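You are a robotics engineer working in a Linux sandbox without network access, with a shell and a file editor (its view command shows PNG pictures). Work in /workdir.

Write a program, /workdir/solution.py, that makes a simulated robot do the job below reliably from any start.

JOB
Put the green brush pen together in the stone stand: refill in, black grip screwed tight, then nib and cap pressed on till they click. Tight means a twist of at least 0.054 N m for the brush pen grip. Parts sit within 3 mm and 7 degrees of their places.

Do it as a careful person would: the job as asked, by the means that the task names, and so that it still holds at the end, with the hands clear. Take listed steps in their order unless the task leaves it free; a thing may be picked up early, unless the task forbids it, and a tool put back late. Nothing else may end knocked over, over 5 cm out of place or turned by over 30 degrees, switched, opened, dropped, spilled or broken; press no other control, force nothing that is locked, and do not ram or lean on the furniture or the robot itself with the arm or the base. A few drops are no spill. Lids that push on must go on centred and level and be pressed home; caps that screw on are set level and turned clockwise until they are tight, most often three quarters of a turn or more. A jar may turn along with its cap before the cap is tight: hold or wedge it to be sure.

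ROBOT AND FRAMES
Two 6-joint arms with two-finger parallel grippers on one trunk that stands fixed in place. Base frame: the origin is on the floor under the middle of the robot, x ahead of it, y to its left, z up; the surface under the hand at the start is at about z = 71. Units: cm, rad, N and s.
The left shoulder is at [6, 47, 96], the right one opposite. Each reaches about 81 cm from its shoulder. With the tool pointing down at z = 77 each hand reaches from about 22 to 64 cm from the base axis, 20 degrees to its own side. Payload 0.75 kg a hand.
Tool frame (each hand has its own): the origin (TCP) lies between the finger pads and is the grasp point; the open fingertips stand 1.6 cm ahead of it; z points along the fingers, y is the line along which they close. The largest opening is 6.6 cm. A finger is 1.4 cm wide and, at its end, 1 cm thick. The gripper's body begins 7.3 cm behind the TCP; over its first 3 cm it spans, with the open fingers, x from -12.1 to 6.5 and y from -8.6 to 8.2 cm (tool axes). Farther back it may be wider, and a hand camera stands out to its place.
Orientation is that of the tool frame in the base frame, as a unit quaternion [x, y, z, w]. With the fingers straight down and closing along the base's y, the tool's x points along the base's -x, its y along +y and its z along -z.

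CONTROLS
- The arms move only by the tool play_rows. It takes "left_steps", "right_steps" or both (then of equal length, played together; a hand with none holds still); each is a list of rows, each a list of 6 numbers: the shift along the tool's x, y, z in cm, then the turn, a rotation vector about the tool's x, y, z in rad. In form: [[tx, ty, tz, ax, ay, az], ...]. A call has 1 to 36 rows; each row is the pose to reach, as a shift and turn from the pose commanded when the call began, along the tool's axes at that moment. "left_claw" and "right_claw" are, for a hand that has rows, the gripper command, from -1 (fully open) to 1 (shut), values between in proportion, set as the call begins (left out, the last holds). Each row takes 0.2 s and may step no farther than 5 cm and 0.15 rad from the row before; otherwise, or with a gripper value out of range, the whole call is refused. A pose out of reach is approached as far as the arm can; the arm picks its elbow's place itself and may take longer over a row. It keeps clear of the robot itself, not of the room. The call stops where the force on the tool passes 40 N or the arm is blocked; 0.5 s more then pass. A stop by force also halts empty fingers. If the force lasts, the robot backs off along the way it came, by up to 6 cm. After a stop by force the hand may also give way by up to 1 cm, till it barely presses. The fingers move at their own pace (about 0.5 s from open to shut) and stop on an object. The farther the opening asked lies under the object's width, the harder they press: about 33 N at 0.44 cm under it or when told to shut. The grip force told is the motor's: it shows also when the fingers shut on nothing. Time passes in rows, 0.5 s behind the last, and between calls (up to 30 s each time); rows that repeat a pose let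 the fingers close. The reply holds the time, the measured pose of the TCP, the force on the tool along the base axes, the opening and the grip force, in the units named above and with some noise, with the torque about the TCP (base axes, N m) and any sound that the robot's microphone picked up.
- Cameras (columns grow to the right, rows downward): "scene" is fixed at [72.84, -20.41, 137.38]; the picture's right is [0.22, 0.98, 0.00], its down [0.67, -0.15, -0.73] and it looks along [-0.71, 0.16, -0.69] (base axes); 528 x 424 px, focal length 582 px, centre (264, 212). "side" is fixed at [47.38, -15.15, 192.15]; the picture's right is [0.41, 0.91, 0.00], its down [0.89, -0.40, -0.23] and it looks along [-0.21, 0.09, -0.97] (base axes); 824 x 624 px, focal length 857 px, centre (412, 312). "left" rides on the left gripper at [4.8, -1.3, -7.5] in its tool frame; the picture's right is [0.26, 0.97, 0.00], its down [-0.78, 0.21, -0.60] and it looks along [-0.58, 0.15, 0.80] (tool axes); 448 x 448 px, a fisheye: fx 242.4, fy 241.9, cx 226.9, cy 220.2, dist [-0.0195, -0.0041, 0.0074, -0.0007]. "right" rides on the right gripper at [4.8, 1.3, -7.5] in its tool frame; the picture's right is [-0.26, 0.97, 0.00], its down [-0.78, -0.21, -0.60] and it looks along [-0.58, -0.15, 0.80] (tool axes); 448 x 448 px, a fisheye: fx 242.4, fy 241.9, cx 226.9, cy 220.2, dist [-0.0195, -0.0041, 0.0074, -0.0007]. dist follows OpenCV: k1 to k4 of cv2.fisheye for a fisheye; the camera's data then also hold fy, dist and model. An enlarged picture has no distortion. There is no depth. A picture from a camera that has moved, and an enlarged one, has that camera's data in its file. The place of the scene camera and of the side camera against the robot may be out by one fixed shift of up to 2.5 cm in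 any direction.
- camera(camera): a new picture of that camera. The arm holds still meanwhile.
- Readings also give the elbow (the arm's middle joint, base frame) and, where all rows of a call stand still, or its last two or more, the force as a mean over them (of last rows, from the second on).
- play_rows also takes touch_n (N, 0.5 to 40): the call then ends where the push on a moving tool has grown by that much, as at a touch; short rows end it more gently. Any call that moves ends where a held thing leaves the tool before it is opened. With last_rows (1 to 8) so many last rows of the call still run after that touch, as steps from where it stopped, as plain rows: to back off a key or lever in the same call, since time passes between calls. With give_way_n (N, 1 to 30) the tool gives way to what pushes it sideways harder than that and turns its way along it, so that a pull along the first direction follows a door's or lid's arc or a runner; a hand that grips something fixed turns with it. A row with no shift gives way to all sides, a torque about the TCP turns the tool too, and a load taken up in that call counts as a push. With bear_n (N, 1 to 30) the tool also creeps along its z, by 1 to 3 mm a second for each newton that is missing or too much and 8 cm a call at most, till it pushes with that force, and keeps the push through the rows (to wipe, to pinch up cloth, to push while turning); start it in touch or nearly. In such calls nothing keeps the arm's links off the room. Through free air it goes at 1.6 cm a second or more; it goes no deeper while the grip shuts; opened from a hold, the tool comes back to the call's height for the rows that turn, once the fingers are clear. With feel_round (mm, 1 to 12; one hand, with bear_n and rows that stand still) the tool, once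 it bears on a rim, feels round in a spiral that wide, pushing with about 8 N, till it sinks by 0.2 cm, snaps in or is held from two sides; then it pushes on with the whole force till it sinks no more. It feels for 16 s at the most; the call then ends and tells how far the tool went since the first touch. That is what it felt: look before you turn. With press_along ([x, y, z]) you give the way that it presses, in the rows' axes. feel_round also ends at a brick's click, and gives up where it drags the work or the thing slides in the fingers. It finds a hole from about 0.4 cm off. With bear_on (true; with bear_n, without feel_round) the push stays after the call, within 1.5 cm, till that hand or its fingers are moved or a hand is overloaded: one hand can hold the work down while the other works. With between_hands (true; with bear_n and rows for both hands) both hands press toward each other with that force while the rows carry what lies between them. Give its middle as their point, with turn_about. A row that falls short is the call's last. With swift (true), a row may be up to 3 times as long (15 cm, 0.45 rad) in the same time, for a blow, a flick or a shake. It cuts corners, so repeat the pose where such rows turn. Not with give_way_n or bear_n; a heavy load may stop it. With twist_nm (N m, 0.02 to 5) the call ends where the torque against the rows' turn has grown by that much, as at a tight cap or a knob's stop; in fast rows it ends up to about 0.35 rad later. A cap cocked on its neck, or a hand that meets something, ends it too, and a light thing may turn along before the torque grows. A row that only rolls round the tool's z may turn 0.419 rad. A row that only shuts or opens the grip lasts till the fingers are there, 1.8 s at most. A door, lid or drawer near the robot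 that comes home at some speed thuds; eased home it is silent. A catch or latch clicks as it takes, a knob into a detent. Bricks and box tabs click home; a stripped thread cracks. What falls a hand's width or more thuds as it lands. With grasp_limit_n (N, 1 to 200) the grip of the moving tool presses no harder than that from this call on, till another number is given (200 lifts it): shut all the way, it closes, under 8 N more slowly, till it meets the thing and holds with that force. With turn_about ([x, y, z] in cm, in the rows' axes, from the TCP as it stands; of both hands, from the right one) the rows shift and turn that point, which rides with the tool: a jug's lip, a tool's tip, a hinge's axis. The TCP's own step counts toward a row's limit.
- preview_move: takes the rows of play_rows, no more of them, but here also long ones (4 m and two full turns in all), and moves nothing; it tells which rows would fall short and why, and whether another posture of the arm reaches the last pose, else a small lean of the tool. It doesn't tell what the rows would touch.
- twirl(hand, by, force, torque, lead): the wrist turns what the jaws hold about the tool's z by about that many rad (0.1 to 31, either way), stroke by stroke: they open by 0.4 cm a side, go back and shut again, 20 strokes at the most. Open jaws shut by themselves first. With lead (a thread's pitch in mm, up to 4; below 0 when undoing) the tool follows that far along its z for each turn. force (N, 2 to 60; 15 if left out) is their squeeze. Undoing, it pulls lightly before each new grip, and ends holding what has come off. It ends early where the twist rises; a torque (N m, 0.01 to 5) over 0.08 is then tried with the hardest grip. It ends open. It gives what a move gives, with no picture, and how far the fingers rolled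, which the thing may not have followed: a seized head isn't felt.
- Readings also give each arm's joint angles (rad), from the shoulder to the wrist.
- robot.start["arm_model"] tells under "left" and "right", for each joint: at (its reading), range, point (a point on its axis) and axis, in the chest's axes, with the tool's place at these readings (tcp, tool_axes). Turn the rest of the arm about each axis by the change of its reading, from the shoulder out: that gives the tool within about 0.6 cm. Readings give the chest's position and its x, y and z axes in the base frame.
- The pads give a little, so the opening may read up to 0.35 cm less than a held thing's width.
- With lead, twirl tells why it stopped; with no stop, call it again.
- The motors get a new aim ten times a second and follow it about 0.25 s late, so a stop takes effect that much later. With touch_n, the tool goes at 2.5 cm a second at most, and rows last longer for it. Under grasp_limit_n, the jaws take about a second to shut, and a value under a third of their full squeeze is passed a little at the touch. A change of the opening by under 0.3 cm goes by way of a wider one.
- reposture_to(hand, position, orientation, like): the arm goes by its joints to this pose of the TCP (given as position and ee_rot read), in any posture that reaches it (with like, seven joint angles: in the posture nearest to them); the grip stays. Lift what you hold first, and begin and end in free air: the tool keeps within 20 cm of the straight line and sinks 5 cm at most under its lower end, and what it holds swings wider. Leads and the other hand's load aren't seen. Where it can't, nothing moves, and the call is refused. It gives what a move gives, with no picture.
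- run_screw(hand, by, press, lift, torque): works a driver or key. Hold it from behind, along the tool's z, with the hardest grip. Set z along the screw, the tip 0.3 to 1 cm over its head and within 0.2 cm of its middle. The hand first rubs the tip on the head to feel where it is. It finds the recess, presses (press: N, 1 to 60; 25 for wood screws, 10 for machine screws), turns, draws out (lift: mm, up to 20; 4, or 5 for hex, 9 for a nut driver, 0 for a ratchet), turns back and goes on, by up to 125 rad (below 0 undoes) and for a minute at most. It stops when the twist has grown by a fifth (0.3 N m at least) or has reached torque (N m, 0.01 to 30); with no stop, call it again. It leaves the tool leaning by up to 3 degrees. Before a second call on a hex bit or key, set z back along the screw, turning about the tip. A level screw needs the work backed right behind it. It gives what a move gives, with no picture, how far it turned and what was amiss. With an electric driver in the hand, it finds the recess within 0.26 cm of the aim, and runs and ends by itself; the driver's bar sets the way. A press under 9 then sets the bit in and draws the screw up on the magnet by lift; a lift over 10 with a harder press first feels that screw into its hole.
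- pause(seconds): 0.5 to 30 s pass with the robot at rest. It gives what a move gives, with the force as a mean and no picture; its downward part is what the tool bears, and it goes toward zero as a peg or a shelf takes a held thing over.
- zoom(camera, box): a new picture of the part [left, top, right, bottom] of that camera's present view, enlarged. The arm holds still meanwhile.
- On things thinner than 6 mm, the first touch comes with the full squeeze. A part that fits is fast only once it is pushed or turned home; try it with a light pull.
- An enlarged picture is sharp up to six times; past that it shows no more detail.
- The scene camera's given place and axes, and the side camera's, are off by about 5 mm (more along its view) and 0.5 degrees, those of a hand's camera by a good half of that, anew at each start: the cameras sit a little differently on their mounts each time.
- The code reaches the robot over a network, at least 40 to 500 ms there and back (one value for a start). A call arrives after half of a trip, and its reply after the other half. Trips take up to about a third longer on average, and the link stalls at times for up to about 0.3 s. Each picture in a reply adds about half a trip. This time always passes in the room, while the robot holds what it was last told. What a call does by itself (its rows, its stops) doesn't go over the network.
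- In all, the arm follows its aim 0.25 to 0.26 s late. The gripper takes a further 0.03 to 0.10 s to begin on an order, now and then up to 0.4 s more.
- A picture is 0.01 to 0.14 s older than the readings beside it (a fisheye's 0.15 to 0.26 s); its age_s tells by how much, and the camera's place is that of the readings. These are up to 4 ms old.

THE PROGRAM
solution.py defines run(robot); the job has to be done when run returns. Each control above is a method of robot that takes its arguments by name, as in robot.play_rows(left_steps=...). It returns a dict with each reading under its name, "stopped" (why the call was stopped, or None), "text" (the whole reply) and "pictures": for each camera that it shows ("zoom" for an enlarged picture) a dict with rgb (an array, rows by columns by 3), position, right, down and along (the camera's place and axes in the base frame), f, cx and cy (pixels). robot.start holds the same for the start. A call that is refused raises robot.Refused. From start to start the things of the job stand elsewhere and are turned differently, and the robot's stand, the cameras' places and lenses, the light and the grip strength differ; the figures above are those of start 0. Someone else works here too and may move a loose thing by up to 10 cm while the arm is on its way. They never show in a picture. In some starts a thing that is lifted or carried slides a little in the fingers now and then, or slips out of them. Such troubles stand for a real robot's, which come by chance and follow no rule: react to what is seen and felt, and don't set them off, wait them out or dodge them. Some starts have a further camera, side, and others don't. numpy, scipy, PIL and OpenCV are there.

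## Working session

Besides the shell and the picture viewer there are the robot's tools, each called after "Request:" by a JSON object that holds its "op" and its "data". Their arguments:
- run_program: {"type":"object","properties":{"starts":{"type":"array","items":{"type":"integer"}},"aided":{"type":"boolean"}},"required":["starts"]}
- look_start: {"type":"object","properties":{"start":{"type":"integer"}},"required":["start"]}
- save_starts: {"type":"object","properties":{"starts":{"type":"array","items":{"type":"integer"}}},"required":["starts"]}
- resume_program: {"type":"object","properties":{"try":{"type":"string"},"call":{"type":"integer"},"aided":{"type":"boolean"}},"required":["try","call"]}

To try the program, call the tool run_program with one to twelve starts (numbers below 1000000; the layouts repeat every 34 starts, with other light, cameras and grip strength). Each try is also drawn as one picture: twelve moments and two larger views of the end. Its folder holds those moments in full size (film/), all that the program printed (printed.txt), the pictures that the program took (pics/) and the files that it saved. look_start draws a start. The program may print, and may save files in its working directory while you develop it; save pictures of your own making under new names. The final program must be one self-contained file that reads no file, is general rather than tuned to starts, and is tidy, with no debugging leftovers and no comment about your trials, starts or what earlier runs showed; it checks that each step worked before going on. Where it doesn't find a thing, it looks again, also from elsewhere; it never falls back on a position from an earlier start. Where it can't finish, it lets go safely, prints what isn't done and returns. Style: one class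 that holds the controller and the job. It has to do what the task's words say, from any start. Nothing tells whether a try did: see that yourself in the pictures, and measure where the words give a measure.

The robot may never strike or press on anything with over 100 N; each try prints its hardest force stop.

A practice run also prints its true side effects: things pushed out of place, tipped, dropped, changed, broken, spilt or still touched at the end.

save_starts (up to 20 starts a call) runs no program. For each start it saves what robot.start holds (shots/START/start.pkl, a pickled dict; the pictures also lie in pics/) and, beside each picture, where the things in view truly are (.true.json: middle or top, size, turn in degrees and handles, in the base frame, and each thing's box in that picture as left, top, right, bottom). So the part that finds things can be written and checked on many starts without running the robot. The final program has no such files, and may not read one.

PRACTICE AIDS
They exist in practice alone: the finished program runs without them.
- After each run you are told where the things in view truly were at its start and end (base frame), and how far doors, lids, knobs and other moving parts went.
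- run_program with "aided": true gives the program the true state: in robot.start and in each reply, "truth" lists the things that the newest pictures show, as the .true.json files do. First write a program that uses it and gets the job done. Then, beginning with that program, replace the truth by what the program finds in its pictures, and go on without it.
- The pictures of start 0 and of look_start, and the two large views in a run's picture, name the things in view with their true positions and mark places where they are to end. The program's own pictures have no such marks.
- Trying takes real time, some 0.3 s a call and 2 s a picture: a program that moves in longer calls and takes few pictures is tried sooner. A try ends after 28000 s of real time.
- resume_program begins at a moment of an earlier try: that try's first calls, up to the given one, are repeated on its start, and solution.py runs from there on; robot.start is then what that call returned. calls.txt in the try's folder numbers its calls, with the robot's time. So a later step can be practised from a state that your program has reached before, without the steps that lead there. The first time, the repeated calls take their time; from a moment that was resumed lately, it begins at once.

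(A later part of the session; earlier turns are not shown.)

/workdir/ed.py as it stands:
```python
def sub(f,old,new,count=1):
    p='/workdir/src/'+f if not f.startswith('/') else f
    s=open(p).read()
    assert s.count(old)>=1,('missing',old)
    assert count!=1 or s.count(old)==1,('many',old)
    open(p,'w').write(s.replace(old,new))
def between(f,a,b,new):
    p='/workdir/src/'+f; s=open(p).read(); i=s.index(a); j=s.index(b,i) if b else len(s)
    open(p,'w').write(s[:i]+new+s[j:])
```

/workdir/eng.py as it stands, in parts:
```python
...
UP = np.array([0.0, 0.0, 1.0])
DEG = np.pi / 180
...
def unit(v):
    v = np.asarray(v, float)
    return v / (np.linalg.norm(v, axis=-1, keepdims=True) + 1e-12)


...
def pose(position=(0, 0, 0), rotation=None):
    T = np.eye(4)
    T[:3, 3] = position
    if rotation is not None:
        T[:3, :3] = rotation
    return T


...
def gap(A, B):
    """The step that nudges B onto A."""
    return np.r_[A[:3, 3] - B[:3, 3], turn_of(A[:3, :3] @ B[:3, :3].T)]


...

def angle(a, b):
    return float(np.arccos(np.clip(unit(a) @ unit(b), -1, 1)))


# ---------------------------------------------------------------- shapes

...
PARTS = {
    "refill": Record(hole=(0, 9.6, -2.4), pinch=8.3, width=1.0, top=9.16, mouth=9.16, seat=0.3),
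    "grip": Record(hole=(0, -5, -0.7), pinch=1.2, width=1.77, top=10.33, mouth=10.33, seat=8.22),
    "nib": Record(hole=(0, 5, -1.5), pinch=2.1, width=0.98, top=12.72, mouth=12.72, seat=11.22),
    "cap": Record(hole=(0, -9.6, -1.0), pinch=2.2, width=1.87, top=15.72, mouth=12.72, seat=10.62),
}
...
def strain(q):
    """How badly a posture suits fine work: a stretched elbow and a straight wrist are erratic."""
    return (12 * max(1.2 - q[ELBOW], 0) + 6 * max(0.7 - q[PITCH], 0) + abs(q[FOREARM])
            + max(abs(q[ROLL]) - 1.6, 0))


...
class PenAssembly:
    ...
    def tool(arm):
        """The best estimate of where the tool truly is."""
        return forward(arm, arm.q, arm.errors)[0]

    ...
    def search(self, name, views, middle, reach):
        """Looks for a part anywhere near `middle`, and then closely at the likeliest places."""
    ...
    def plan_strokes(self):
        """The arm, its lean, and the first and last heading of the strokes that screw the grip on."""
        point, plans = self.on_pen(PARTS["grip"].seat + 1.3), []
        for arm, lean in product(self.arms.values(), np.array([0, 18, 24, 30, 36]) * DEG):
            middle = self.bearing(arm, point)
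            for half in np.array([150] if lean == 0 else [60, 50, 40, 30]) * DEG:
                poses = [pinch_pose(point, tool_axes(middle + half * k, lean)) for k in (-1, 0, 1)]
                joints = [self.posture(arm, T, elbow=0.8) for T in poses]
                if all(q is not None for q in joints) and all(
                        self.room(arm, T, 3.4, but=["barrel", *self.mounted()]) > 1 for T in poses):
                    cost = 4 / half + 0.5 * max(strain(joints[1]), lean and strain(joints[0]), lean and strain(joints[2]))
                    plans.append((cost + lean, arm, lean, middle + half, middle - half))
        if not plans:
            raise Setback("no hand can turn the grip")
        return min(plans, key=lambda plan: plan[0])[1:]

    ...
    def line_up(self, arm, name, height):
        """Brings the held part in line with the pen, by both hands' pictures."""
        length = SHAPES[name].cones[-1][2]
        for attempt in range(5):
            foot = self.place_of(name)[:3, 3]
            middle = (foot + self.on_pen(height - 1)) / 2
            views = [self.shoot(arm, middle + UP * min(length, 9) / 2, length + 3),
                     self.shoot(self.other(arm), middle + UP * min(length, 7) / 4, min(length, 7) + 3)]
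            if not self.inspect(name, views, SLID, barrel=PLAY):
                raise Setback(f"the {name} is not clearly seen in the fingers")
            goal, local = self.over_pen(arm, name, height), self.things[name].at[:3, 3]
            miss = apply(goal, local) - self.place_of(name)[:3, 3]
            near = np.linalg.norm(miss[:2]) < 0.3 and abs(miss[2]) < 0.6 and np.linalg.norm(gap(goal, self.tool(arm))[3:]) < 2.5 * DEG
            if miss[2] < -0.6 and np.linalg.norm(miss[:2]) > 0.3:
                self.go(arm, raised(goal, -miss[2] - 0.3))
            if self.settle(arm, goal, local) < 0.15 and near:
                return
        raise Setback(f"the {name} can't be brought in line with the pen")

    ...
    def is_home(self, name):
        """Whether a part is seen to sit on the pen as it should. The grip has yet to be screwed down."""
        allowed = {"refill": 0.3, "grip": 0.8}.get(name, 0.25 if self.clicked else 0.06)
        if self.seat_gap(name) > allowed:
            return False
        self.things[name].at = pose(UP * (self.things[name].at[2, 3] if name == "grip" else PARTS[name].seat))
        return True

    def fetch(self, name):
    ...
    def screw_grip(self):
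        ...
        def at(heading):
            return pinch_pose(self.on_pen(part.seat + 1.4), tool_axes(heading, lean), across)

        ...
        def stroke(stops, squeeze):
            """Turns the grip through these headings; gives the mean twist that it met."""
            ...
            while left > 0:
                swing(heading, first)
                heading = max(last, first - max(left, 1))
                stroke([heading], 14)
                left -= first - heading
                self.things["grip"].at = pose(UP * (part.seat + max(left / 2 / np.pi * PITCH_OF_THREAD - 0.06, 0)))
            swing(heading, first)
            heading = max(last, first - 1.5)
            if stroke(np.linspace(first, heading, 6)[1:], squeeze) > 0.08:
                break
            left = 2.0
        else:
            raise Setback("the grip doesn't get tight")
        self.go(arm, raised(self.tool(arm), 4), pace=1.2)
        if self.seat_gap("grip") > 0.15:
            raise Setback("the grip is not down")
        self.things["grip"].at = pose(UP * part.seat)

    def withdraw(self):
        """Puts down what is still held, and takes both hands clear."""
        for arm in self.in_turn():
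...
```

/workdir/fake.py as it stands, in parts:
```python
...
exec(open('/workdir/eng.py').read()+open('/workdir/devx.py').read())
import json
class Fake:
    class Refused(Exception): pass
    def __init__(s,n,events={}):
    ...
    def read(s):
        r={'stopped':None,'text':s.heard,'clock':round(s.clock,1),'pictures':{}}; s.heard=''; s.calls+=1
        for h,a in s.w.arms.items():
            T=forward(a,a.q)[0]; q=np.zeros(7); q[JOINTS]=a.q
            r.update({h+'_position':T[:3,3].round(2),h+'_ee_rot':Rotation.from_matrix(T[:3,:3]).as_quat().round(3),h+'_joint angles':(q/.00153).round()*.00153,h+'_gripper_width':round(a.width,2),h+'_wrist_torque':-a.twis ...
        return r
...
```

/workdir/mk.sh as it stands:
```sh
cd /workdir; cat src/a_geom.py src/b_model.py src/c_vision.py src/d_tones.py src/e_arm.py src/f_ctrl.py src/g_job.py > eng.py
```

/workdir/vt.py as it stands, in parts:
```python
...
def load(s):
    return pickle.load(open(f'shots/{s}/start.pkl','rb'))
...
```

Request:
{"op": "run_program", "data": {"starts": [35,36,43,48,34,41,37,44,40,42,49,47], "aided": true}}

```text
start 35: the program ran to its end; ended at 842 s after 278 calls; force stops 0; side effects: none; picture: runs/016_start35/film.png
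truly, at the start (base frame, cm): ink refill middle [34.0, 17.6, 78.2], turned -90.0 degrees; brush pen grip middle [31.2, 5.7, 76.5], turned 87.0 degrees; brush nib middle [34.0, 13.0, 76.3], turned -90.0 degrees; green brush pen cap middle [34.0, -1.6, 77.4], turned -90.0 degrees; brush pen barrel middle [34.0, 8.0, 77.4], turned -90.0 degrees; stone pen stand middle [32.0, 8.0, 73.3], turned -90.0 degrees; broad pen nib middle [57.6, -13.4, 71.4], turned to 0.0 degrees (shut 0.0, open 2.0); long double marker cap middle [60.2, -11.7, 71.6], turned 81.0 degrees; left table drawer middle [39.1, -12.0, 61.2], slid to 0.0 (shut 0.0, open 28.0); thick black marker middle [63.2, -9.7, 71.8], turned -97.0 degrees; grey rollerball pen middle [63.4, -3.5, 71.5], turned -92.0 degrees; olive gel pen middle [63.3, -7.1, 71.4], turned -94.0 degrees; sponge middle [57.0, 24.0, 72.6]; grey twin-tip pen middle [63.7, -14.5, 71.4], turned -100.0 degrees; frosted gel pen middle [60.0, -22.0, 71.4], turned -97.0 degrees; peach gel pen middle [64.6, -13.5, 71.5], turned -99.0 degrees
truly, at the end (base frame, cm): ink refill middle [33.9, 8.0, 78.1], turned -156.0 degrees; brush pen grip middle [34.0, 8.0, 83.2], turned 68.0 degrees; brush nib middle [34.0, 8.0, 86.2], turned -32.0 degrees; green brush pen cap middle [34.0, 8.0, 86.2], turned -68.0 degrees; brush pen barrel middle [34.0, 8.0, 77.4], turned -90.0 degrees; stone pen stand middle [32.0, 8.0, 73.3], turned -90.0 degrees; left table drawer middle [39.1, -12.0, 61.2], slid to 0.0 (shut 0.0, open 28.0); broad pen nib middle [57.6, -13.4, 71.4], turned to 0.0 degrees (shut 0.0, open 2.0); sponge middle [57.0, 24.0, 72.6]; long double marker cap middle [60.2, -11.7, 71.6], turned 81.0 degrees; short red twin marker cap middle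 [55.8, -27.0, 71.4], turned 92.0 degrees; short grey twin marker cap middle [56.0, -27.7, 72.1], turned 92.0 degrees; white gel pen middle [58.6, -24.4, 71.4], turned -90.0 degrees; frosted gel pen middle [60.0, -22.0, 71.4], turned -97.0 degrees; thick black marker middle [63.2, -9.7, 71.8], turned -97.0 degrees; olive gel pen middle [63.3, -7.1, 71.4], turned -94.0 degrees
truly, parts that move: broad pen nib turns from 0 (shut) to 2 (open) degrees: 0 at the start, 0 to 0 on the way, 0 at the end; left table drawer slides from 0 (shut) to 280 (open) mm: 0 at the start, 0 to 0 on the way, 0 at the end
0 setbacks; The brush pen is put together.

start 36: the program ran to its end; ended at 664 s after 259 calls; force stops 0; side effects: none; picture: runs/016_start36/film.png
truly, at the start (base frame, cm): ink refill middle [34.0, 2.6, 78.2], turned -90.0 degrees; brush pen grip middle [28.9, -11.2, 77.7], turned 91.0 degrees; brush nib middle [34.0, -2.0, 76.3], turned -90.0 degrees; green brush pen cap middle [34.0, -16.6, 77.4], turned -90.0 degrees; brush pen barrel middle [34.0, -7.0, 77.4], turned -90.0 degrees; stone pen stand middle [32.0, -7.0, 73.3], turned -90.0 degrees; long double marker cap middle [60.2, -26.7, 71.6], turned 81.0 degrees; thick black marker middle [63.2, -24.7, 71.8], turned -97.0 degrees; frosted gel pen middle [60.0, -36.9, 71.4], turned -97.0 degrees; olive gel pen middle [63.3, -22.1, 71.4], turned -94.0 degrees; white gel pen middle [58.6, -39.4, 71.4], turned -90.0 degrees; short grey twin marker cap middle [56.0, -42.6, 72.1], turned 92.0 degrees; grey twin-tip pen middle [63.7, -29.4, 71.4], turned -100.0 degrees; short red twin marker cap middle [55.8, -42.0, 71.4], turned 92.0 degrees; grey rollerball pen middle [63.4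, -18.5, 71.5], turned -92.0 degrees; peach gel pen middle [64.6, -28.5, 71.5], turned -99.0 degrees
truly, at the end (base frame, cm): ink refill middle [34.0, -7.1, 78.1], turned -96.0 degrees; brush pen grip middle [34.0, -7.0, 83.2], turned 57.0 degrees; brush nib middle [34.0, -7.0, 86.2], turned -34.0 degrees; green brush pen cap middle [34.0, -7.0, 86.2], turned -161.0 degrees; brush pen barrel middle [34.0, -7.0, 77.4], turned -90.0 degrees; stone pen stand middle [32.0, -7.0, 73.3], turned -90.0 degrees; left table drawer middle [39.2, -27.0, 61.2], slid to 0.0 (shut 0.0, open 28.0); sponge middle [57.0, 9.0, 72.6]; long double marker cap middle [60.2, -26.7, 71.6], turned 81.0 degrees; short red twin marker cap middle [55.8, -42.0, 71.4], turned 92.0 degrees; short grey twin marker cap middle [56.0, -42.6, 72.1], turned 92.0 degrees; white gel pen middle [58.6, -39.4, 71.4], turned -90.0 degrees; thick black marker middle [63.2, -24.7, 71.8], turned -97.0 degrees; frosted gel pen middle [60.0, -36.9, 71.4], turned -97.0 degrees; olive gel pen middle [63.3, -22.1, 71.4], turned -94.0 degrees
truly, parts that move: left table drawer slides from 0 (shut) to 280 (open) mm: 0 at the start, 0 to 0 on the way, 0 at the end; broad pen nib turns from 0 (shut) to 2 (open) degrees: 0 at the start, 0 to 0 on the way, 0 at the end; pen button slides from 0 (shut) to 5 (open) mm: -0 at the start, -0 to -0 on the way, -0 at the end
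0 setbacks; The brush pen is put together.

start 43: the program ran to its end; ended at 715 s after 280 calls; force stops 0; side effects: none; picture: runs/016_start43/film.png
truly, at the start (base frame, cm): ink refill middle [49.0, 7.6, 78.2], turned -90.0 degrees; brush pen grip middle [49.0, -7.0, 77.1], turned -90.0 degrees; brush nib middle [49.0, 3.0, 76.3], turned -90.0 degrees; green brush pen cap middle [49.0, -11.6, 77.4], turned -90.0 degrees; brush pen barrel middle [49.0, -2.0, 77.4], turned -90.0 degrees; stone pen stand middle [47.0, -2.0, 73.3], turned -90.0 degrees
truly, at the end (base frame, cm): ink refill middle [49.0, -2.0, 78.1], turned -149.0 degrees; brush pen grip middle [49.0, -2.0, 83.2], turned -133.0 degrees; brush nib middle [49.0, -2.0, 86.2], turned -35.0 degrees; green brush pen cap middle [49.0, -2.0, 86.2], turned -141.0 degrees; brush pen barrel middle [49.0, -2.0, 77.4], turned -90.0 degrees; stone pen stand middle [47.0, -2.0, 73.3], turned -90.0 degrees; left table drawer middle [54.1, -22.0, 61.2], slid to 0.0 (shut 0.0, open 28.0); sponge middle [72.0, 14.0, 72.6]; broad pen nib middle [72.6, -23.4, 71.4], turned to 0.0 degrees (shut 0.0, open 2.0)
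truly, parts that move: left table drawer slides from 0 (shut) to 280 (open) mm: 0 at the start, 0 to 0 on the way, 0 at the end; broad pen nib turns from 0 (shut) to 2 (open) degrees: 0 at the start, 0 to 0 on the way, 0 at the end
0 setbacks; The brush pen is put together.

start 48: the program ran to its end; ended at 634 s after 259 calls; force stops 0; side effects: none; picture: runs/016_start48/film.png
truly, at the start (base frame, cm): ink refill middle [44.0, 17.6, 78.2], turned -90.0 degrees; brush pen grip middle [44.0, 3.0, 77.1], turned -90.0 degrees; brush nib middle [44.0, 13.0, 76.3], turned -90.0 degrees; green brush pen cap middle [44.0, -1.6, 77.4], turned -90.0 degrees; brush pen barrel middle [44.0, 8.0, 77.4], turned -90.0 degrees; stone pen stand middle [42.0, 8.0, 73.3], turned -90.0 degrees; left table drawer middle [49.2, -12.0, 61.2], slid to 0.0 (shut 0.0, open 28.0); broad pen nib middle [67.6, -13.4, 71.4], turned to 0.0 degrees (shut 0.0, open 2.0); long double marker cap middle [70.2, -11.7, 71.6], turned 81.0 degrees
truly, at the end (base frame, cm): ink refill middle [43.9, 8.0, 78.1], turned -126.0 degrees; brush pen grip middle [44.0, 8.0, 83.2], turned -42.0 degrees; brush nib middle [44.0, 8.0, 86.2], turned -49.0 degrees; green brush pen cap middle [44.0, 8.0, 86.2], turned -66.0 degrees; brush pen barrel middle [44.0, 8.0, 77.4], turned -90.0 degrees; stone pen stand middle [42.0, 8.0, 73.3], turned -90.0 degrees; left table drawer middle [49.2, -12.0, 61.2], slid to 0.0 (shut 0.0, open 28.0); broad pen nib middle [67.6, -13.4, 71.4], turned to 0.0 degrees (shut 0.0, open 2.0); sponge middle [67.0, 24.0, 72.6]; long double marker cap middle [70.2, -11.7, 71.6], turned 81.0 degrees; short red twin marker cap middle [65.8, -27.0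, 71.4], turned 92.0 degrees; short grey twin marker cap middle [66.0, -27.6, 72.1], turned 92.0 degrees; white gel pen middle [68.6, -24.4, 71.4], turned -90.0 degrees; thick black marker middle [73.2, -9.7, 71.8], turned -97.0 degrees; frosted gel pen middle [70.0, -21.9, 71.4], turned -97.0 degrees; olive gel pen middle [73.3, -7.1, 71.4], turned -94.0 degrees
truly, parts that move: left table drawer slides from 0 (shut) to 280 (open) mm: 0 at the start, 0 to 0 on the way, 0 at the end; broad pen nib turns from 0 (shut) to 2 (open) degrees: 0 at the start, 0 to 0 on the way, 0 at the end; pen button slides from 0 (shut) to 5 (open) mm: -0 at the start, -0 to -0 on the way, -0 at the end
0 setbacks; The brush pen is put together.

start 34: the program ran to its end; ended at 646 s after 255 calls; force stops 0; side effects: none; picture: runs/016_start34/film.png
truly, at the start (base frame, cm): ink refill middle [39.0, 2.6, 78.2], turned -90.0 degrees; brush pen grip middle [34.0, -15.8, 77.7], turned -72.0 degrees; brush nib middle [39.0, -2.0, 76.3], turned -90.0 degrees; green brush pen cap middle [39.0, -16.6, 77.4], turned -90.0 degrees; brush pen barrel middle [39.0, -7.0, 77.4], turned -90.0 degrees; stone pen stand middle [37.0, -7.0, 73.3], turned -90.0 degrees; sponge middle [62.0, 9.0, 72.6]; broad pen nib middle [62.6, -28.4, 71.4], turned to 0.0 degrees (shut 0.0, open 2.0)
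truly, at the end (base frame, cm): ink refill middle [39.0, -7.0, 78.1], turned -97.0 degrees; brush pen grip middle [39.0, -7.0, 83.2], turned 5.0 degrees; brush nib middle [39.0, -7.0, 86.2], turned -50.0 degrees; green brush pen cap middle [39.0, -7.0, 86.2], turned -143.0 degrees; brush pen barrel middle [39.0, -7.0, 77.4], turned -90.0 degrees; stone pen stand middle [37.0, -7.0, 73.3], turned -90.0 degrees; left table drawer middle [44.1, -27.0, 61.2], slid to 0.0 (shut 0.0, open 28.0); sponge middle [62.0, 9.0, 72.6]; long double marker cap middle [65.2, -26.7, 71.6], turned 81.0 degrees
truly, parts that move: broad pen nib turns from 0 (shut) to 2 (open) degrees: 0 at the start, 0 to 0 on the way, 0 at the end; left table drawer slides from 0 (shut) to 280 (open) mm: 0 at the start, 0 to 0 on the way, 0 at the end; pen button slides from 0 (shut) to 5 (open) mm: -0 at the start, -0 to -0 on the way, -0 at the end
0 setbacks; The brush pen is put together.

start 41: the program ran to its end; ended at 699 s after 287 calls; force stops 0; side effects: none; picture: runs/016_start41/film.png
truly, at the start (base frame, cm): ink refill middle [44.0, 7.6, 78.2], turned -90.0 degrees; brush pen grip middle [44.0, -7.0, 77.1], turned -90.0 degrees; brush nib middle [44.0, 3.0, 76.3], turned -90.0 degrees; green brush pen cap middle [44.0, -11.6, 77.4], turned -90.0 degrees; brush pen barrel middle [44.0, -2.0, 77.4], turned -90.0 degrees; stone pen stand middle [42.0, -2.0, 73.3], turned -90.0 degrees
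truly, at the end (base frame, cm): ink refill middle [43.9, -2.0, 78.1], turned -150.0 degrees; brush pen grip middle [44.0, -2.0, 83.2], turned -132.0 degrees; brush nib middle [44.0, -2.0, 86.2], turned -49.0 degrees; green brush pen cap middle [44.0, -2.0, 86.2], turned -143.0 degrees; brush pen barrel middle [44.0, -2.0, 77.4], turned -90.0 degrees; stone pen stand middle [42.0, -2.0, 73.3], turned -90.0 degrees; left table drawer middle [49.2, -22.0, 61.2], slid to 0.0 (shut 0.0, open 28.0); sponge middle [67.0, 14.0, 72.6]; broad pen nib middle [67.6, -23.4, 71.4], turned to 0.0 degrees (shut 0.0, open 2.0); long double marker cap middle [70.2, -21.7, 71.6], turned 81.0 degrees
truly, parts that move: left table drawer slides from 0 (shut) to 280 (open) mm: 0 at the start, 0 to 0 on the way, 0 at the end; broad pen nib turns from 0 (shut) to 2 (open) degrees: 0 at the start, 0 to 0 on the way, 0 at the end
0 setbacks; The brush pen is put together.

start 37: the program ran to its end; ended at 645 s after 261 calls; force stops 0; side effects: none; picture: runs/016_start37/film.png
truly, at the start (base frame, cm): ink refill middle [44.0, 2.6, 78.2], turned -90.0 degrees; brush pen grip middle [44.0, -12.0, 77.1], turned -90.0 degrees; brush nib middle [44.0, -2.0, 76.3], turned -90.0 degrees; green brush pen cap middle [44.0, -16.6, 77.4], turned -90.0 degrees; brush pen barrel middle [44.0, -7.0, 77.4], turned -90.0 degrees; stone pen stand middle [42.0, -7.0, 73.3], turned -90.0 degrees; sponge middle [67.0, 9.0, 72.6]; left table drawer middle [49.1, -27.0, 61.2], slid to 0.0 (shut 0.0, open 28.0); long double marker cap middle [70.2, -26.7, 71.6], turned 81.0 degrees
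truly, at the end (base frame, cm): ink refill middle [44.0, -7.0, 78.1], turned -77.0 degrees; brush pen grip middle [44.0, -7.0, 83.2], turned -132.0 degrees; brush nib middle [44.0, -7.0, 86.2], turned 22.0 degrees; green brush pen cap middle [44.0, -7.0, 86.2], turned -140.0 degrees; brush pen barrel middle [44.0, -7.0, 77.4], turned -90.0 degrees; stone pen stand middle [42.0, -7.0, 73.3], turned -90.0 degrees; left table drawer middle [49.1, -27.0, 61.2], slid to 0.0 (shut 0.0, open 28.0); sponge middle [67.0, 9.0, 72.6]; long double marker cap middle [70.2, -26.7, 71.6], turned 81.0 degrees
truly, parts that move: left table drawer slides from 0 (shut) to 280 (open) mm: 0 at the start, 0 to 0 on the way, 0 at the end; broad pen nib turns from 0 (shut) to 2 (open) degrees: 0 at the start, 0 to 0 on the way, 0 at the end; pen button slides from 0 (shut) to 5 (open) mm: -0 at the start, -0 to -0 on the way, -0 at the end
0 setbacks; The brush pen is put together.

start 44: the program ran to its end; ended at 718 s after 256 calls; force stops 0; side effects: none; picture: runs/016_start44/film.png
truly, at the start (base frame, cm): ink refill middle [44.0, -2.4, 78.2], turned -90.0 degrees; brush pen grip middle [44.0, -17.0, 77.1], turned -90.0 degrees; brush nib middle [44.0, -7.0, 76.3], turned -90.0 degrees; green brush pen cap middle [44.0, -21.6, 77.4], turned -90.0 degrees; brush pen barrel middle [44.0, -12.0, 77.4], turned -90.0 degrees; stone pen stand middle [42.0, -12.0, 73.3], turned -90.0 degrees; sponge middle [67.0, 4.0, 72.6]; left table drawer middle [49.1, -32.0, 61.2], slid to 0.0 (shut 0.0, open 28.0); long double marker cap middle [70.2, -31.7, 71.6], turned 81.0 degrees; thick black marker middle [73.2, -29.7, 71.8], turned -97.0 degrees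; olive gel pen middle [73.3, -27.1, 71.4], turned -94.0 degrees
truly, at the end (base frame, cm): ink refill middle [44.0, -12.1, 78.1], turned -106.0 degrees; brush pen grip middle [44.0, -12.0, 83.2], turned -147.0 degrees; brush nib middle [44.0, -12.0, 86.2], turned -64.0 degrees; green brush pen cap middle [44.0, -12.0, 86.2], turned -138.0 degrees; brush pen barrel middle [44.0, -12.0, 77.4], turned -90.0 degrees; stone pen stand middle [42.0, -12.0, 73.3], turned -90.0 degrees; left table drawer middle [49.1, -32.0, 61.2], slid to 0.0 (shut 0.0, open 28.0); sponge middle [67.0, 4.0, 72.6]
truly, parts that move: left table drawer slides from 0 (shut) to 280 (open) mm: 0 at the start, 0 to 0 on the way, 0 at the end; pen button slides from 0 (shut) to 5 (open) mm: -0 at the start, -0 to -0 on the way, -0 at the end; broad pen nib turns from 0 (shut) to 2 (open) degrees: 0 at the start, 0 to 0 on the way, 0 at the end
0 setbacks; The brush pen is put together.

start 40: the program ran to its end; ended at 709 s after 289 calls; force stops 0; side effects: none; picture: runs/016_start40/film.png
truly, at the start (base frame, cm): ink refill middle [39.0, -2.4, 78.2], turned -90.0 degrees; brush pen grip middle [39.0, -17.0, 77.1], turned -90.0 degrees; brush nib middle [39.0, -7.0, 76.3], turned -90.0 degrees; green brush pen cap middle [39.0, -21.6, 77.4], turned -90.0 degrees; brush pen barrel middle [39.0, -12.0, 77.4], turned -90.0 degrees; stone pen stand middle [37.0, -12.0, 73.3], turned -90.0 degrees; sponge middle [62.0, 4.0, 72.6]; broad pen nib middle [62.6, -33.4, 71.4], turned to 0.0 degrees (shut 0.0, open 2.0)
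truly, at the end (base frame, cm): ink refill middle [39.0, -12.0, 78.1], turned -94.0 degrees; brush pen grip middle [39.0, -12.0, 83.2], turned -73.0 degrees; brush nib middle [39.0, -12.0, 86.2], turned -59.0 degrees; green brush pen cap middle [39.0, -12.0, 86.2], turned -161.0 degrees; brush pen barrel middle [39.0, -12.0, 77.4], turned -90.0 degrees; stone pen stand middle [37.0, -12.0, 73.3], turned -90.0 degrees; left table drawer middle [44.2, -32.0, 61.2], slid to 0.0 (shut 0.0, open 28.0); sponge middle [62.0, 4.0, 72.6]; long double marker cap middle [65.2, -31.7, 71.6], turned 81.0 degrees
truly, parts that move: broad pen nib turns from 0 (shut) to 2 (open) degrees: 0 at the start, 0 to 0 on the way, 0 at the end; left table drawer slides from 0 (shut) to 280 (open) mm: 0 at the start, 0 to 0 on the way, 0 at the end; pen button slides from 0 (shut) to 5 (open) mm: -0 at the start, -0 to -0 on the way, -0 at the end
0 setbacks; The brush pen is put together.

start 42: the program ran to its end; ended at 667 s after 262 calls; force stops 0; side effects: none; picture: runs/016_start42/film.png
truly, at the start (base frame, cm): ink refill middle [34.0, 7.6, 78.2], turned -90.0 degrees; brush pen grip middle [34.0, -7.0, 77.1], turned -90.0 degrees; brush nib middle [34.0, 3.0, 76.3], turned -90.0 degrees; green brush pen cap middle [34.0, -11.6, 77.4], turned -90.0 degrees; brush pen barrel middle [34.0, -2.0, 77.4], turned -90.0 degrees; stone pen stand middle [32.0, -2.0, 73.3], turned -90.0 degrees
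truly, at the end (base frame, cm): ink refill middle [33.9, -2.0, 78.1], turned -60.0 degrees; brush pen grip middle [34.0, -2.0, 83.2], turned -119.0 degrees; brush nib middle [34.0, -2.0, 86.2], turned -32.0 degrees; green brush pen cap middle [34.0, -2.0, 86.2], turned -153.0 degrees; brush pen barrel middle [34.0, -2.0, 77.4], turned -90.0 degrees; stone pen stand middle [32.0, -2.0, 73.3], turned -90.0 degrees; left table drawer middle [39.1, -22.0, 61.2], slid to 0.0 (shut 0.0, open 28.0); sponge middle [57.0, 14.0, 72.6]; long double marker cap middle [60.2, -21.7, 71.6], turned 81.0 degrees; short red twin marker cap middle [55.8, -37.0, 71.4], turned 92.0 degrees; short grey twin marker cap middle [56.0, -37.7, 72.1], turned 92.0 degrees; white gel pen middle [58.6, -34.4, 71.4], turned -90.0 degrees; thick black marker middle [63.2, -19.7, 71.8], turned -97.0 degrees; frosted gel pen middle [60.0, -32.0, 71.4], turned -97.0 degrees; olive gel pen middle [63.3, -17.1, 71.4], turned -94.0 degrees; grey rollerball pen middle [63.4, -13.5, 71.5], turned -92.0 degrees
truly, parts that move: left table drawer slides from 0 (shut) to 280 (open) mm: 0 at the start, 0 to 0 on the way, 0 at the end; broad pen nib turns from 0 (shut) to 2 (open) degrees: 0 at the start, 0 to 0 on the way, 0 at the end; pen button slides from 0 (shut) to 5 (open) mm: -0 at the start, -0 to -0 on the way, -0 at the end
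0 setbacks; The brush pen is put together.

start 49: the program ran to its end; ended at 690 s after 255 calls; force stops 0; side effects: none; picture: runs/016_start49/film.png
truly, at the start (base frame, cm): ink refill middle [39.0, 12.6, 78.2], turned -90.0 degrees; brush pen grip middle [39.0, -2.0, 77.1], turned -90.0 degrees; brush nib middle [39.0, 8.0, 76.3], turned -90.0 degrees; green brush pen cap middle [39.0, -6.6, 77.4], turned -90.0 degrees; brush pen barrel middle [39.0, 3.0, 77.4], turned -90.0 degrees; stone pen stand middle [37.0, 3.0, 73.3], turned -90.0 degrees; left table drawer middle [44.2, -17.0, 61.2], slid to 0.0 (shut 0.0, open 28.0); broad pen nib middle [62.6, -18.4, 71.4], turned to 0.0 degrees (shut 0.0, open 2.0); long double marker cap middle [65.2, -16.7, 71.6], turned 81.0 degrees; thick black marker middle [68.2, -14.7, 71.8], turned -97.0 degrees; olive gel pen middle [68.3, -12.1, 71.4], turned -94.0 degrees; grey rollerball pen middle [68.4, -8.5, 71.5], turned -92.0 degrees; white gel pen middle [63.6, -29.4, 71.4], turned -90.0 degrees; short grey twin marker cap middle [61.0, -32.6, 72.1], turned 92.0 degrees; frosted gel pen middle [65.0, -26.9, 71.4], turned -97.0 degrees; grey twin-tip pen middle [68.7, -19.4, 71.4], turned -100.0 degrees
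truly, at the end (base frame, cm): ink refill middle [38.9, 2.9, 78.1], turned -120.0 degrees; brush pen grip middle [39.0, 3.0, 83.2], turned -119.0 degrees; brush nib middle [39.0, 3.0, 86.2], turned -45.0 degrees; green brush pen cap middle [39.0, 3.0, 86.2], turned -163.0 degrees; brush pen barrel middle [39.0, 3.0, 77.4], turned -90.0 degrees; stone pen stand middle [37.0, 3.0, 73.3], turned -90.0 degrees; left table drawer middle [44.2, -17.0, 61.2], slid to 0.0 (shut 0.0, open 28.0); sponge middle [62.0, 19.0, 72.6]; broad pen nib middle [62.6, -18.4, 71.4], turned to 0.0 degrees (shut 0.0, open 2.0); long double marker cap middle [65.2, -16.7, 71.6], turned 81.0 degrees; short red twin marker cap middle [60.8, -32.0, 71.4], turned 92.0 degrees; short grey twin marker cap middle [61.0, -32.6, 72.1], turned 92.0 degrees; white gel pen middle [63.6, -29.4, 71.4], turned -90.0 degrees; thick black marker middle [68.2, -14.7, 71.8], turned -97.0 degrees; frosted gel pen middle [65.0, -26.9, 71.4], turned -97.0 degrees; olive gel pen middle [68.3, -12.1, 71.4], turned -94.0 degrees
truly, parts that move: left table drawer slides from 0 (shut) to 280 (open) mm: 0 at the start, 0 to 0 on the way, 0 at the end; broad pen nib turns from 0 (shut) to 2 (open) degrees: 0 at the start, 0 to 0 on the way, 0 at the end; pen button slides from 0 (shut) to 5 (open) mm: -0 at the start, -0 to -0 on the way, -0 at the end
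0 setbacks; The brush pen is put together.

start 47: the program ran to its end; ended at 699 s after 283 calls; force stops 0; side effects: none; picture: runs/016_start47/film.png
truly, at the start (base frame, cm): ink refill middle [49.0, -2.4, 78.2], turned -90.0 degrees; brush pen grip middle [49.0, -17.0, 77.1], turned -90.0 degrees; brush nib middle [49.0, -7.0, 76.3], turned -90.0 degrees; green brush pen cap middle [49.0, -21.6, 77.4], turned -90.0 degrees; brush pen barrel middle [49.0, -12.0, 77.4], turned -90.0 degrees; stone pen stand middle [47.0, -12.0, 73.3], turned -90.0 degrees
truly, at the end (base frame, cm): ink refill middle [49.0, -12.0, 78.1], turned -84.0 degrees; brush pen grip middle [49.0, -12.0, 83.2], turned -145.0 degrees; brush nib middle [49.0, -12.0, 86.2], turned -77.0 degrees; green brush pen cap middle [49.0, -12.0, 86.2], turned -128.0 degrees; brush pen barrel middle [49.0, -12.0, 77.4], turned -90.0 degrees; stone pen stand middle [47.0, -12.0, 73.3], turned -90.0 degrees; left table drawer middle [54.1, -32.0, 61.2], slid to 0.0 (shut 0.0, open 28.0); sponge middle [72.0, 4.0, 72.6]
truly, parts that move: left table drawer slides from 0 (shut) to 280 (open) mm: 0 at the start, 0 to 0 on the way, 0 at the end; broad pen nib turns from 0 (shut) to 2 (open) degrees: 0 at the start, 0 to 0 on the way, 0 at the end; pen button slides from 0 (shut) to 5 (open) mm: -0 at the start, -0 to -0 on the way, -0 at the end
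0 setbacks; The brush pen is put together.
```

```bash
cd /workdir; ls runs | tail -n 12
```

```text
016_start34
016_start35
016_start36
016_start37
016_start40
016_start41
016_start42
016_start43
016_start44
016_start47
016_start48
016_start49
```

```bash
cd /workdir; cat > st.py <<'E'
import sys,glob,re,pickle,numpy as np
for d in sorted(glob.glob(f'/workdir/runs/{int(sys.argv[1]):03d}_*')):
    T=open(d+'/dbg.txt').read(); L=pickle.load(open(d+'/log.pkl','rb')); lines=T.split('\n')
    tr=[(i,{t['name']:t for t in r['truth']}) for i,(c,k,r) in enumerate(L) if r.get('truth')]
    g=[(i,t['brush pen grip']['yaw']) for i,t in tr if 'brush pen grip' in t and abs(t['brush pen grip']['centre'][2]-83.45)<.26 and t['brush pen grip'].get('tilt',0)<9]
    a=[int(l.split()[0]) for l in lines if '>> plan_strokes' in l]
    yaw=(g[-1][1]-[y for i,y in g if i>=a[0]][0]+180)%360-180 if a and g else None
    tw=[l.split()[-1] for l in T[T.find('>> plan_strokes'):T.find('>> screw_grip')].split('\n') if ' mv ' in l and re.search(r' w 1\.\d+ ',l) and ' mv 1 ' not in l]
    F=max(np.linalg.norm(r[h+'_ft_force']) for c,k,r in L if 'left_position' in r for h in('left','right'))
    tips={}
    for l in lines:
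        m=re.match(r'\s+(\w+) \[.*tips at \[(.*?)\] axis in tool \[(.*?)\]',l)
        if m: tips.setdefault(m[1],[]).append([float(x) for x in (m[2]+' '+m[3]).split()])
    print(d[-2:] if 0 else d.split('start')[1],'lean',re.findall(r"plan_strokes -> \('(.)\w+', ([\d.]+)",T),'dyaw',yaw,'tw',' '.join(tw[-7:]),'heard',re.findall(r'heard: ([^\']*)',T),'F%.0f'%F,'insF',T.count('-> False cpu 0'),'BAD',T.count('BAD'),'setb',T.count('Setback'))
    print('     gaps',re.findall(r'seat_gap \w+ -> (\S+)',T),'minshare',[min([float(x) for x in re.findall(rf'inspect {n} .* -> (\S+)',T)] or [9]) for n in('refill','grip','nib','cap')])
    print('     tips',' '.join(f"{k}:{len(v)//2} x{v[1][0]:.2f} z{v[1][2]:.2f}>{v[-1][2]:.2f} a{v[1][3]:.0f}>{v[-1][3]:.0f}" for k,v in tips.items()))
E
python st.py 16
```

```text
34 lean [('r', '0.0')] dyaw 0.0 tw 0.00 0.09 0.13 0.11 0.26 0.23 0.22 heard ['snap', 'snap'] F20 insF 0 BAD 0 setb 0
     gaps ['0.038', '0.394', '0.019', '0.018', '0.009'] minshare [0.842, 0.705, 0.898, 0.75]
     tips refill:2 x-0.05 z8.20>8.35 a-19>-19 grip:2 x0.02 z1.18>1.19 a-10>-10 nib:2 x0.12 z2.01>2.02 a-28>-28 cap:4 x0.10 z2.00>1.99 a-21>-21
35 lean [('l', '0.0')] dyaw 0.0 tw 0.01 0.07 0.03 0.06 0.10 0.18 0.07 heard ['snap', 'snap'] F18 insF 0 BAD 0 setb 0
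     gaps ['0.044', '0.366', '0.031', '0.029', '0.015'] minshare [0.739, 0.0, 0.705, 0.679]
     tips refill:2 x0.06 z8.21>8.34 a-19>-18 grip:2 x-0.18 z0.90>0.92 a40>40 nib:2 x0.06 z2.15>2.15 a-20>-20 cap:4 x-0.02 z2.04>2.05 a-9>-9
36 lean [('r', '0.0')] dyaw 0.0 tw -0.02 0.20 0.13 0.13 0.12 0.26 0.13 heard ['snap', 'snap'] F17 insF 0 BAD 0 setb 0
     gaps ['0.03', '0.406', '0.017', '0.015', '0.012'] minshare [0.874, 0.712, 0.88, 0.725]
     tips refill:2 x0.06 z8.34>8.35 a-19>-19 grip:2 x0.05 z1.08>1.07 a-0>-0 nib:2 x0.13 z2.06>2.06 a-28>-29 cap:4 x-0.00 z2.09>2.08 a-11>-11
37 lean [('r', '0.0')] dyaw 1.0 tw -0.01 0.07 0.19 0.12 0.14 0.22 0.01 heard ['snap', 'snap'] F21 insF 0 BAD 0 setb 0
     gaps ['0.026', '0.394', '0.031', '0.017', '0.012'] minshare [0.784, 0.643, 0.644, 0.698]
     tips refill:2 x0.00 z8.30>8.30 a-27>-27 grip:2 x0.01 z1.05>1.02 a-10>-10 nib:2 x0.10 z1.99>1.99 a-37>-39 cap:4 x0.02 z2.13>2.12 a-19>-19
40 lean [('r', '0.0')] dyaw 1.0 tw 0.09 0.11 0.21 0.14 0.07 0.27 0.13 heard ['snap', 'snap'] F15 insF 2 BAD 0 setb 0
     gaps ['0.031', '0.403', '0.031', '0.018', '0.012'] minshare [0.753, 0.579, 0.894, 0.688]
     tips refill:4 x-0.01 z8.18>8.18 a-18>-18 grip:3 x0.02 z1.17>1.14 a-0>0 nib:2 x0.18 z2.04>2.04 a-29>-29 cap:4 x0.01 z2.14>2.12 a-19>-19
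41 lean [('r', '0.524')] dyaw 0.0 tw 0.02 -0.01 0.25 0.02 0.20 0.22 0.13 heard ['snap', 'snap'] F19 insF 0 BAD 0 setb 0
     gaps ['0.044', '0.388', '0.021', '0.007', '0.012'] minshare [0.838, 0.851, 0.9, 0.774]
     tips refill:2 x-0.07 z8.13>8.15 a-28>-28 grip:2 x0.05 z1.09>1.09 a-20>-19 nib:2 x0.11 z2.12>2.11 a-27>-27 cap:4 x0.08 z2.10>2.10 a-20>-20
42 lean [('r', '0.0')] dyaw 0.0 tw 0.07 0.12 0.19 0.22 0.12 0.23 0.11 heard ['snap', 'snap'] F17 insF 0 BAD 0 setb 0
     gaps ['0.028', '0.394', '0.011', '0.017', '0.011'] minshare [0.767, 0.667, 0.879, 0.623]
     tips refill:2 x0.09 z8.32>8.32 a-20>-20 grip:2 x0.07 z1.02>1.01 a-10>-10 nib:2 x0.06 z2.03>2.04 a-20>-20 cap:4 x0.07 z2.00>1.99 a-21>-21
43 lean [('r', '0.628')] dyaw 0.0 tw -0.04 0.01 0.05 0.13 0.09 0.09 0.10 heard ['snap', 'snap'] F20 insF 0 BAD 0 setb 0
     gaps ['0.034', '0.393', '0.013', '0.025', '0.012'] minshare [0.768, 0.852, 0.656, 0.768]
     tips refill:2 x0.01 z8.20>8.21 a-37>-37 grip:2 x0.03 z1.03>1.03 a-29>-29 nib:2 x0.03 z1.84>1.83 a-37>-36 cap:4 x0.04 z2.03>2.02 a-28>-28
44 lean [('r', '0.0')] dyaw 0.0 tw 0.05 0.09 0.16 0.10 0.22 0.12 0.22 heard ['snap', 'snap'] F17 insF 0 BAD 0 setb 0
     gaps ['0.033', '0.405', '0.018', '0.018', '0.012'] minshare [0.73, 0.667, 0.883, 0.663]
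     tips refill:2 x0.03 z8.31>8.30 a-19>-19 grip:2 x0.01 z1.13>1.15 a-10>-10 nib:2 x0.01 z2.02>2.01 a-29>-29 cap:4 x0.11 z2.19>2.19 a-22>-22
47 lean [('r', '0.0')] dyaw 0.0 tw 0.03 0.11 0.17 0.08 0.18 0.15 0.22 heard ['snap', 'snap'] F27 insF 1 BAD 0 setb 0
     gaps ['0.032', '0.403', '0.033', '0.006', '0.01'] minshare [0.788, 0.605, 0.6, 0.717]
     tips refill:2 x0.05 z8.11>8.10 a-29>-29 grip:3 x-0.03 z1.08>1.10 a-11>-11 nib:2 x0.03 z1.97>1.98 a-37>-37 cap:4 x0.06 z2.20>2.22 a-19>-20
48 lean [('l', '0.0')] dyaw 1.0 tw -0.06 0.13 0.16 0.19 0.15 0.24 0.17 heard ['snap', 'snap'] F20 insF 0 BAD 0 setb 0
     gaps ['0.046', '0.408', '0.012', '0.027', '0.011'] minshare [0.793, 0.605, 0.765, 0.822]
     tips refill:2 x0.07 z8.18>8.44 a-19>-19 grip:2 x0.04 z1.03>1.04 a-10>-11 nib:2 x0.01 z1.98>2.01 a-10>-11 cap:4 x0.22 z2.20>2.20 a-22>-22
49 lean [('l', '0.0')] dyaw 0.0 tw 0.03 -0.01 0.15 0.09 0.25 0.14 0.12 heard ['snap', 'snap'] F17 insF 0 BAD 0 setb 0
     gaps ['0.02', '0.388', '0.034', '0.016', '0.003'] minshare [0.845, 0.796, 0.86, 0.735]
     tips refill:2 x0.06 z8.17>8.20 a-19>-19 grip:2 x0.10 z0.95>0.95 a-20>-20 nib:2 x0.02 z1.90>1.88 a-10>-10 cap:5 x0.15 z2.01>2.02 a-30>-30
```

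```bash
cd /workdir; python - <<'E'
from ed import *
sub('a_geom.py','''

def angle(a, b):
    return float(np.arccos(np.clip(unit(a) @ unit(b), -1, 1)))
''','')
sub('/workdir/fake.py','import json\n','import json\ndef angle(a,b): return float(np.arccos(np.clip(unit(a)@unit(b),-1,1)))\n')
sub('g_job.py','''        self.things[name].at = pose(UP * (self.things[name].at[2, 3] if name == "grip" else PARTS[name].seat))
        return True
''','''        height = self.things[name].at[2, 3] if name == "grip" else PARTS[name].seat
        self.things[name].at = pose(UP * height)
        print(f"The {name} is in its place" + (", with a click." if self.clicked else "."))
        self.clicked = False
        return True
''')
sub('g_job.py','''            if stroke(np.linspace(first, heading, 6)[1:], squeeze) > 0.08:
                break
''','''            twist = stroke(np.linspace(first, heading, 6)[1:], squeeze)
            if twist > 0.08:
                break
''')
sub('g_job.py','''        self.things["grip"].at = pose(UP * part.seat)

''','''        self.things["grip"].at = pose(UP * part.seat)
        print(f"The grip is screwed down and holds against {twist:.2f} N m.")

''')
sub('g_job.py','''            near = np.linalg.norm(miss[:2]) < 0.3 and abs(miss[2]) < 0.6 and np.linalg.norm(gap(goal, self.tool(arm))[3:]) < 2.5 * DEG
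''','''            askew = np.linalg.norm(gap(goal, self.tool(arm))[3:])
            near = np.linalg.norm(miss[:2]) < 0.3 and abs(miss[2]) < 0.6 and askew < 2.5 * DEG
''')
sub('f_ctrl.py','''                    cost = 4 / half + 0.5 * max(strain(joints[1]), lean and strain(joints[0]), lean and strain(joints[2]))
                    plans.append((cost + lean, arm, lean, middle + half, middle - half))
''','''                    cost = 4 / half + lean + 0.5 * max(map(strain, joints if lean else joints[1:2]))
                    plans.append((cost, arm, lean, middle + half, middle - half))
''')
E
cat > fin.sh <<'E'
cd /workdir; sh mk.sh; cat eng.py src/h_run.py > solution.py; awk 'length>120{print FILENAME": "FNR": "length}' solution.py; python -m pyflakes solution.py 2>/dev/null; python -c "import ast;ast.parse(open('/workdir/solution.py').read())"; wc solution.py
E
sh fin.sh; head -c 600 runs/016_start34/calls.txt
```

```text
 1663 10388 84434 solution.py
1 1.5 s reposture_to
2 2.3 s reposture_to
3 2.5 s camera
4 2.6 s camera
5 22.6 s play_rows
6 22.7 s camera
7 28.0 s play_rows
8 28.1 s camera
9 33.0 s play_rows
10 33.1 s camera
11 38.5 s play_rows
12 38.5 s camera
13 43.3 s play_rows
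14 47.6 s play_rows
15 47.7 s camera
16 47.9 s camera
17 49.5 s zoom
18 49.6 s zoom
19 59.0 s zoom
20 59.1 s zoom
21 70.2 s play_rows
22 75.2 s play_rows
23 75.3 s camera
24 78.5 s play_rows
25 80.8 s play_rows
26 80.8 s camera
27 83.7 s play_rows
28 85.1 s play_rows
29 87.1 s play_rows
30 89.2 s play_rows
31 91.2 s play_rows
32 93.6 s play_rows
33 95.6 s play_ro
```

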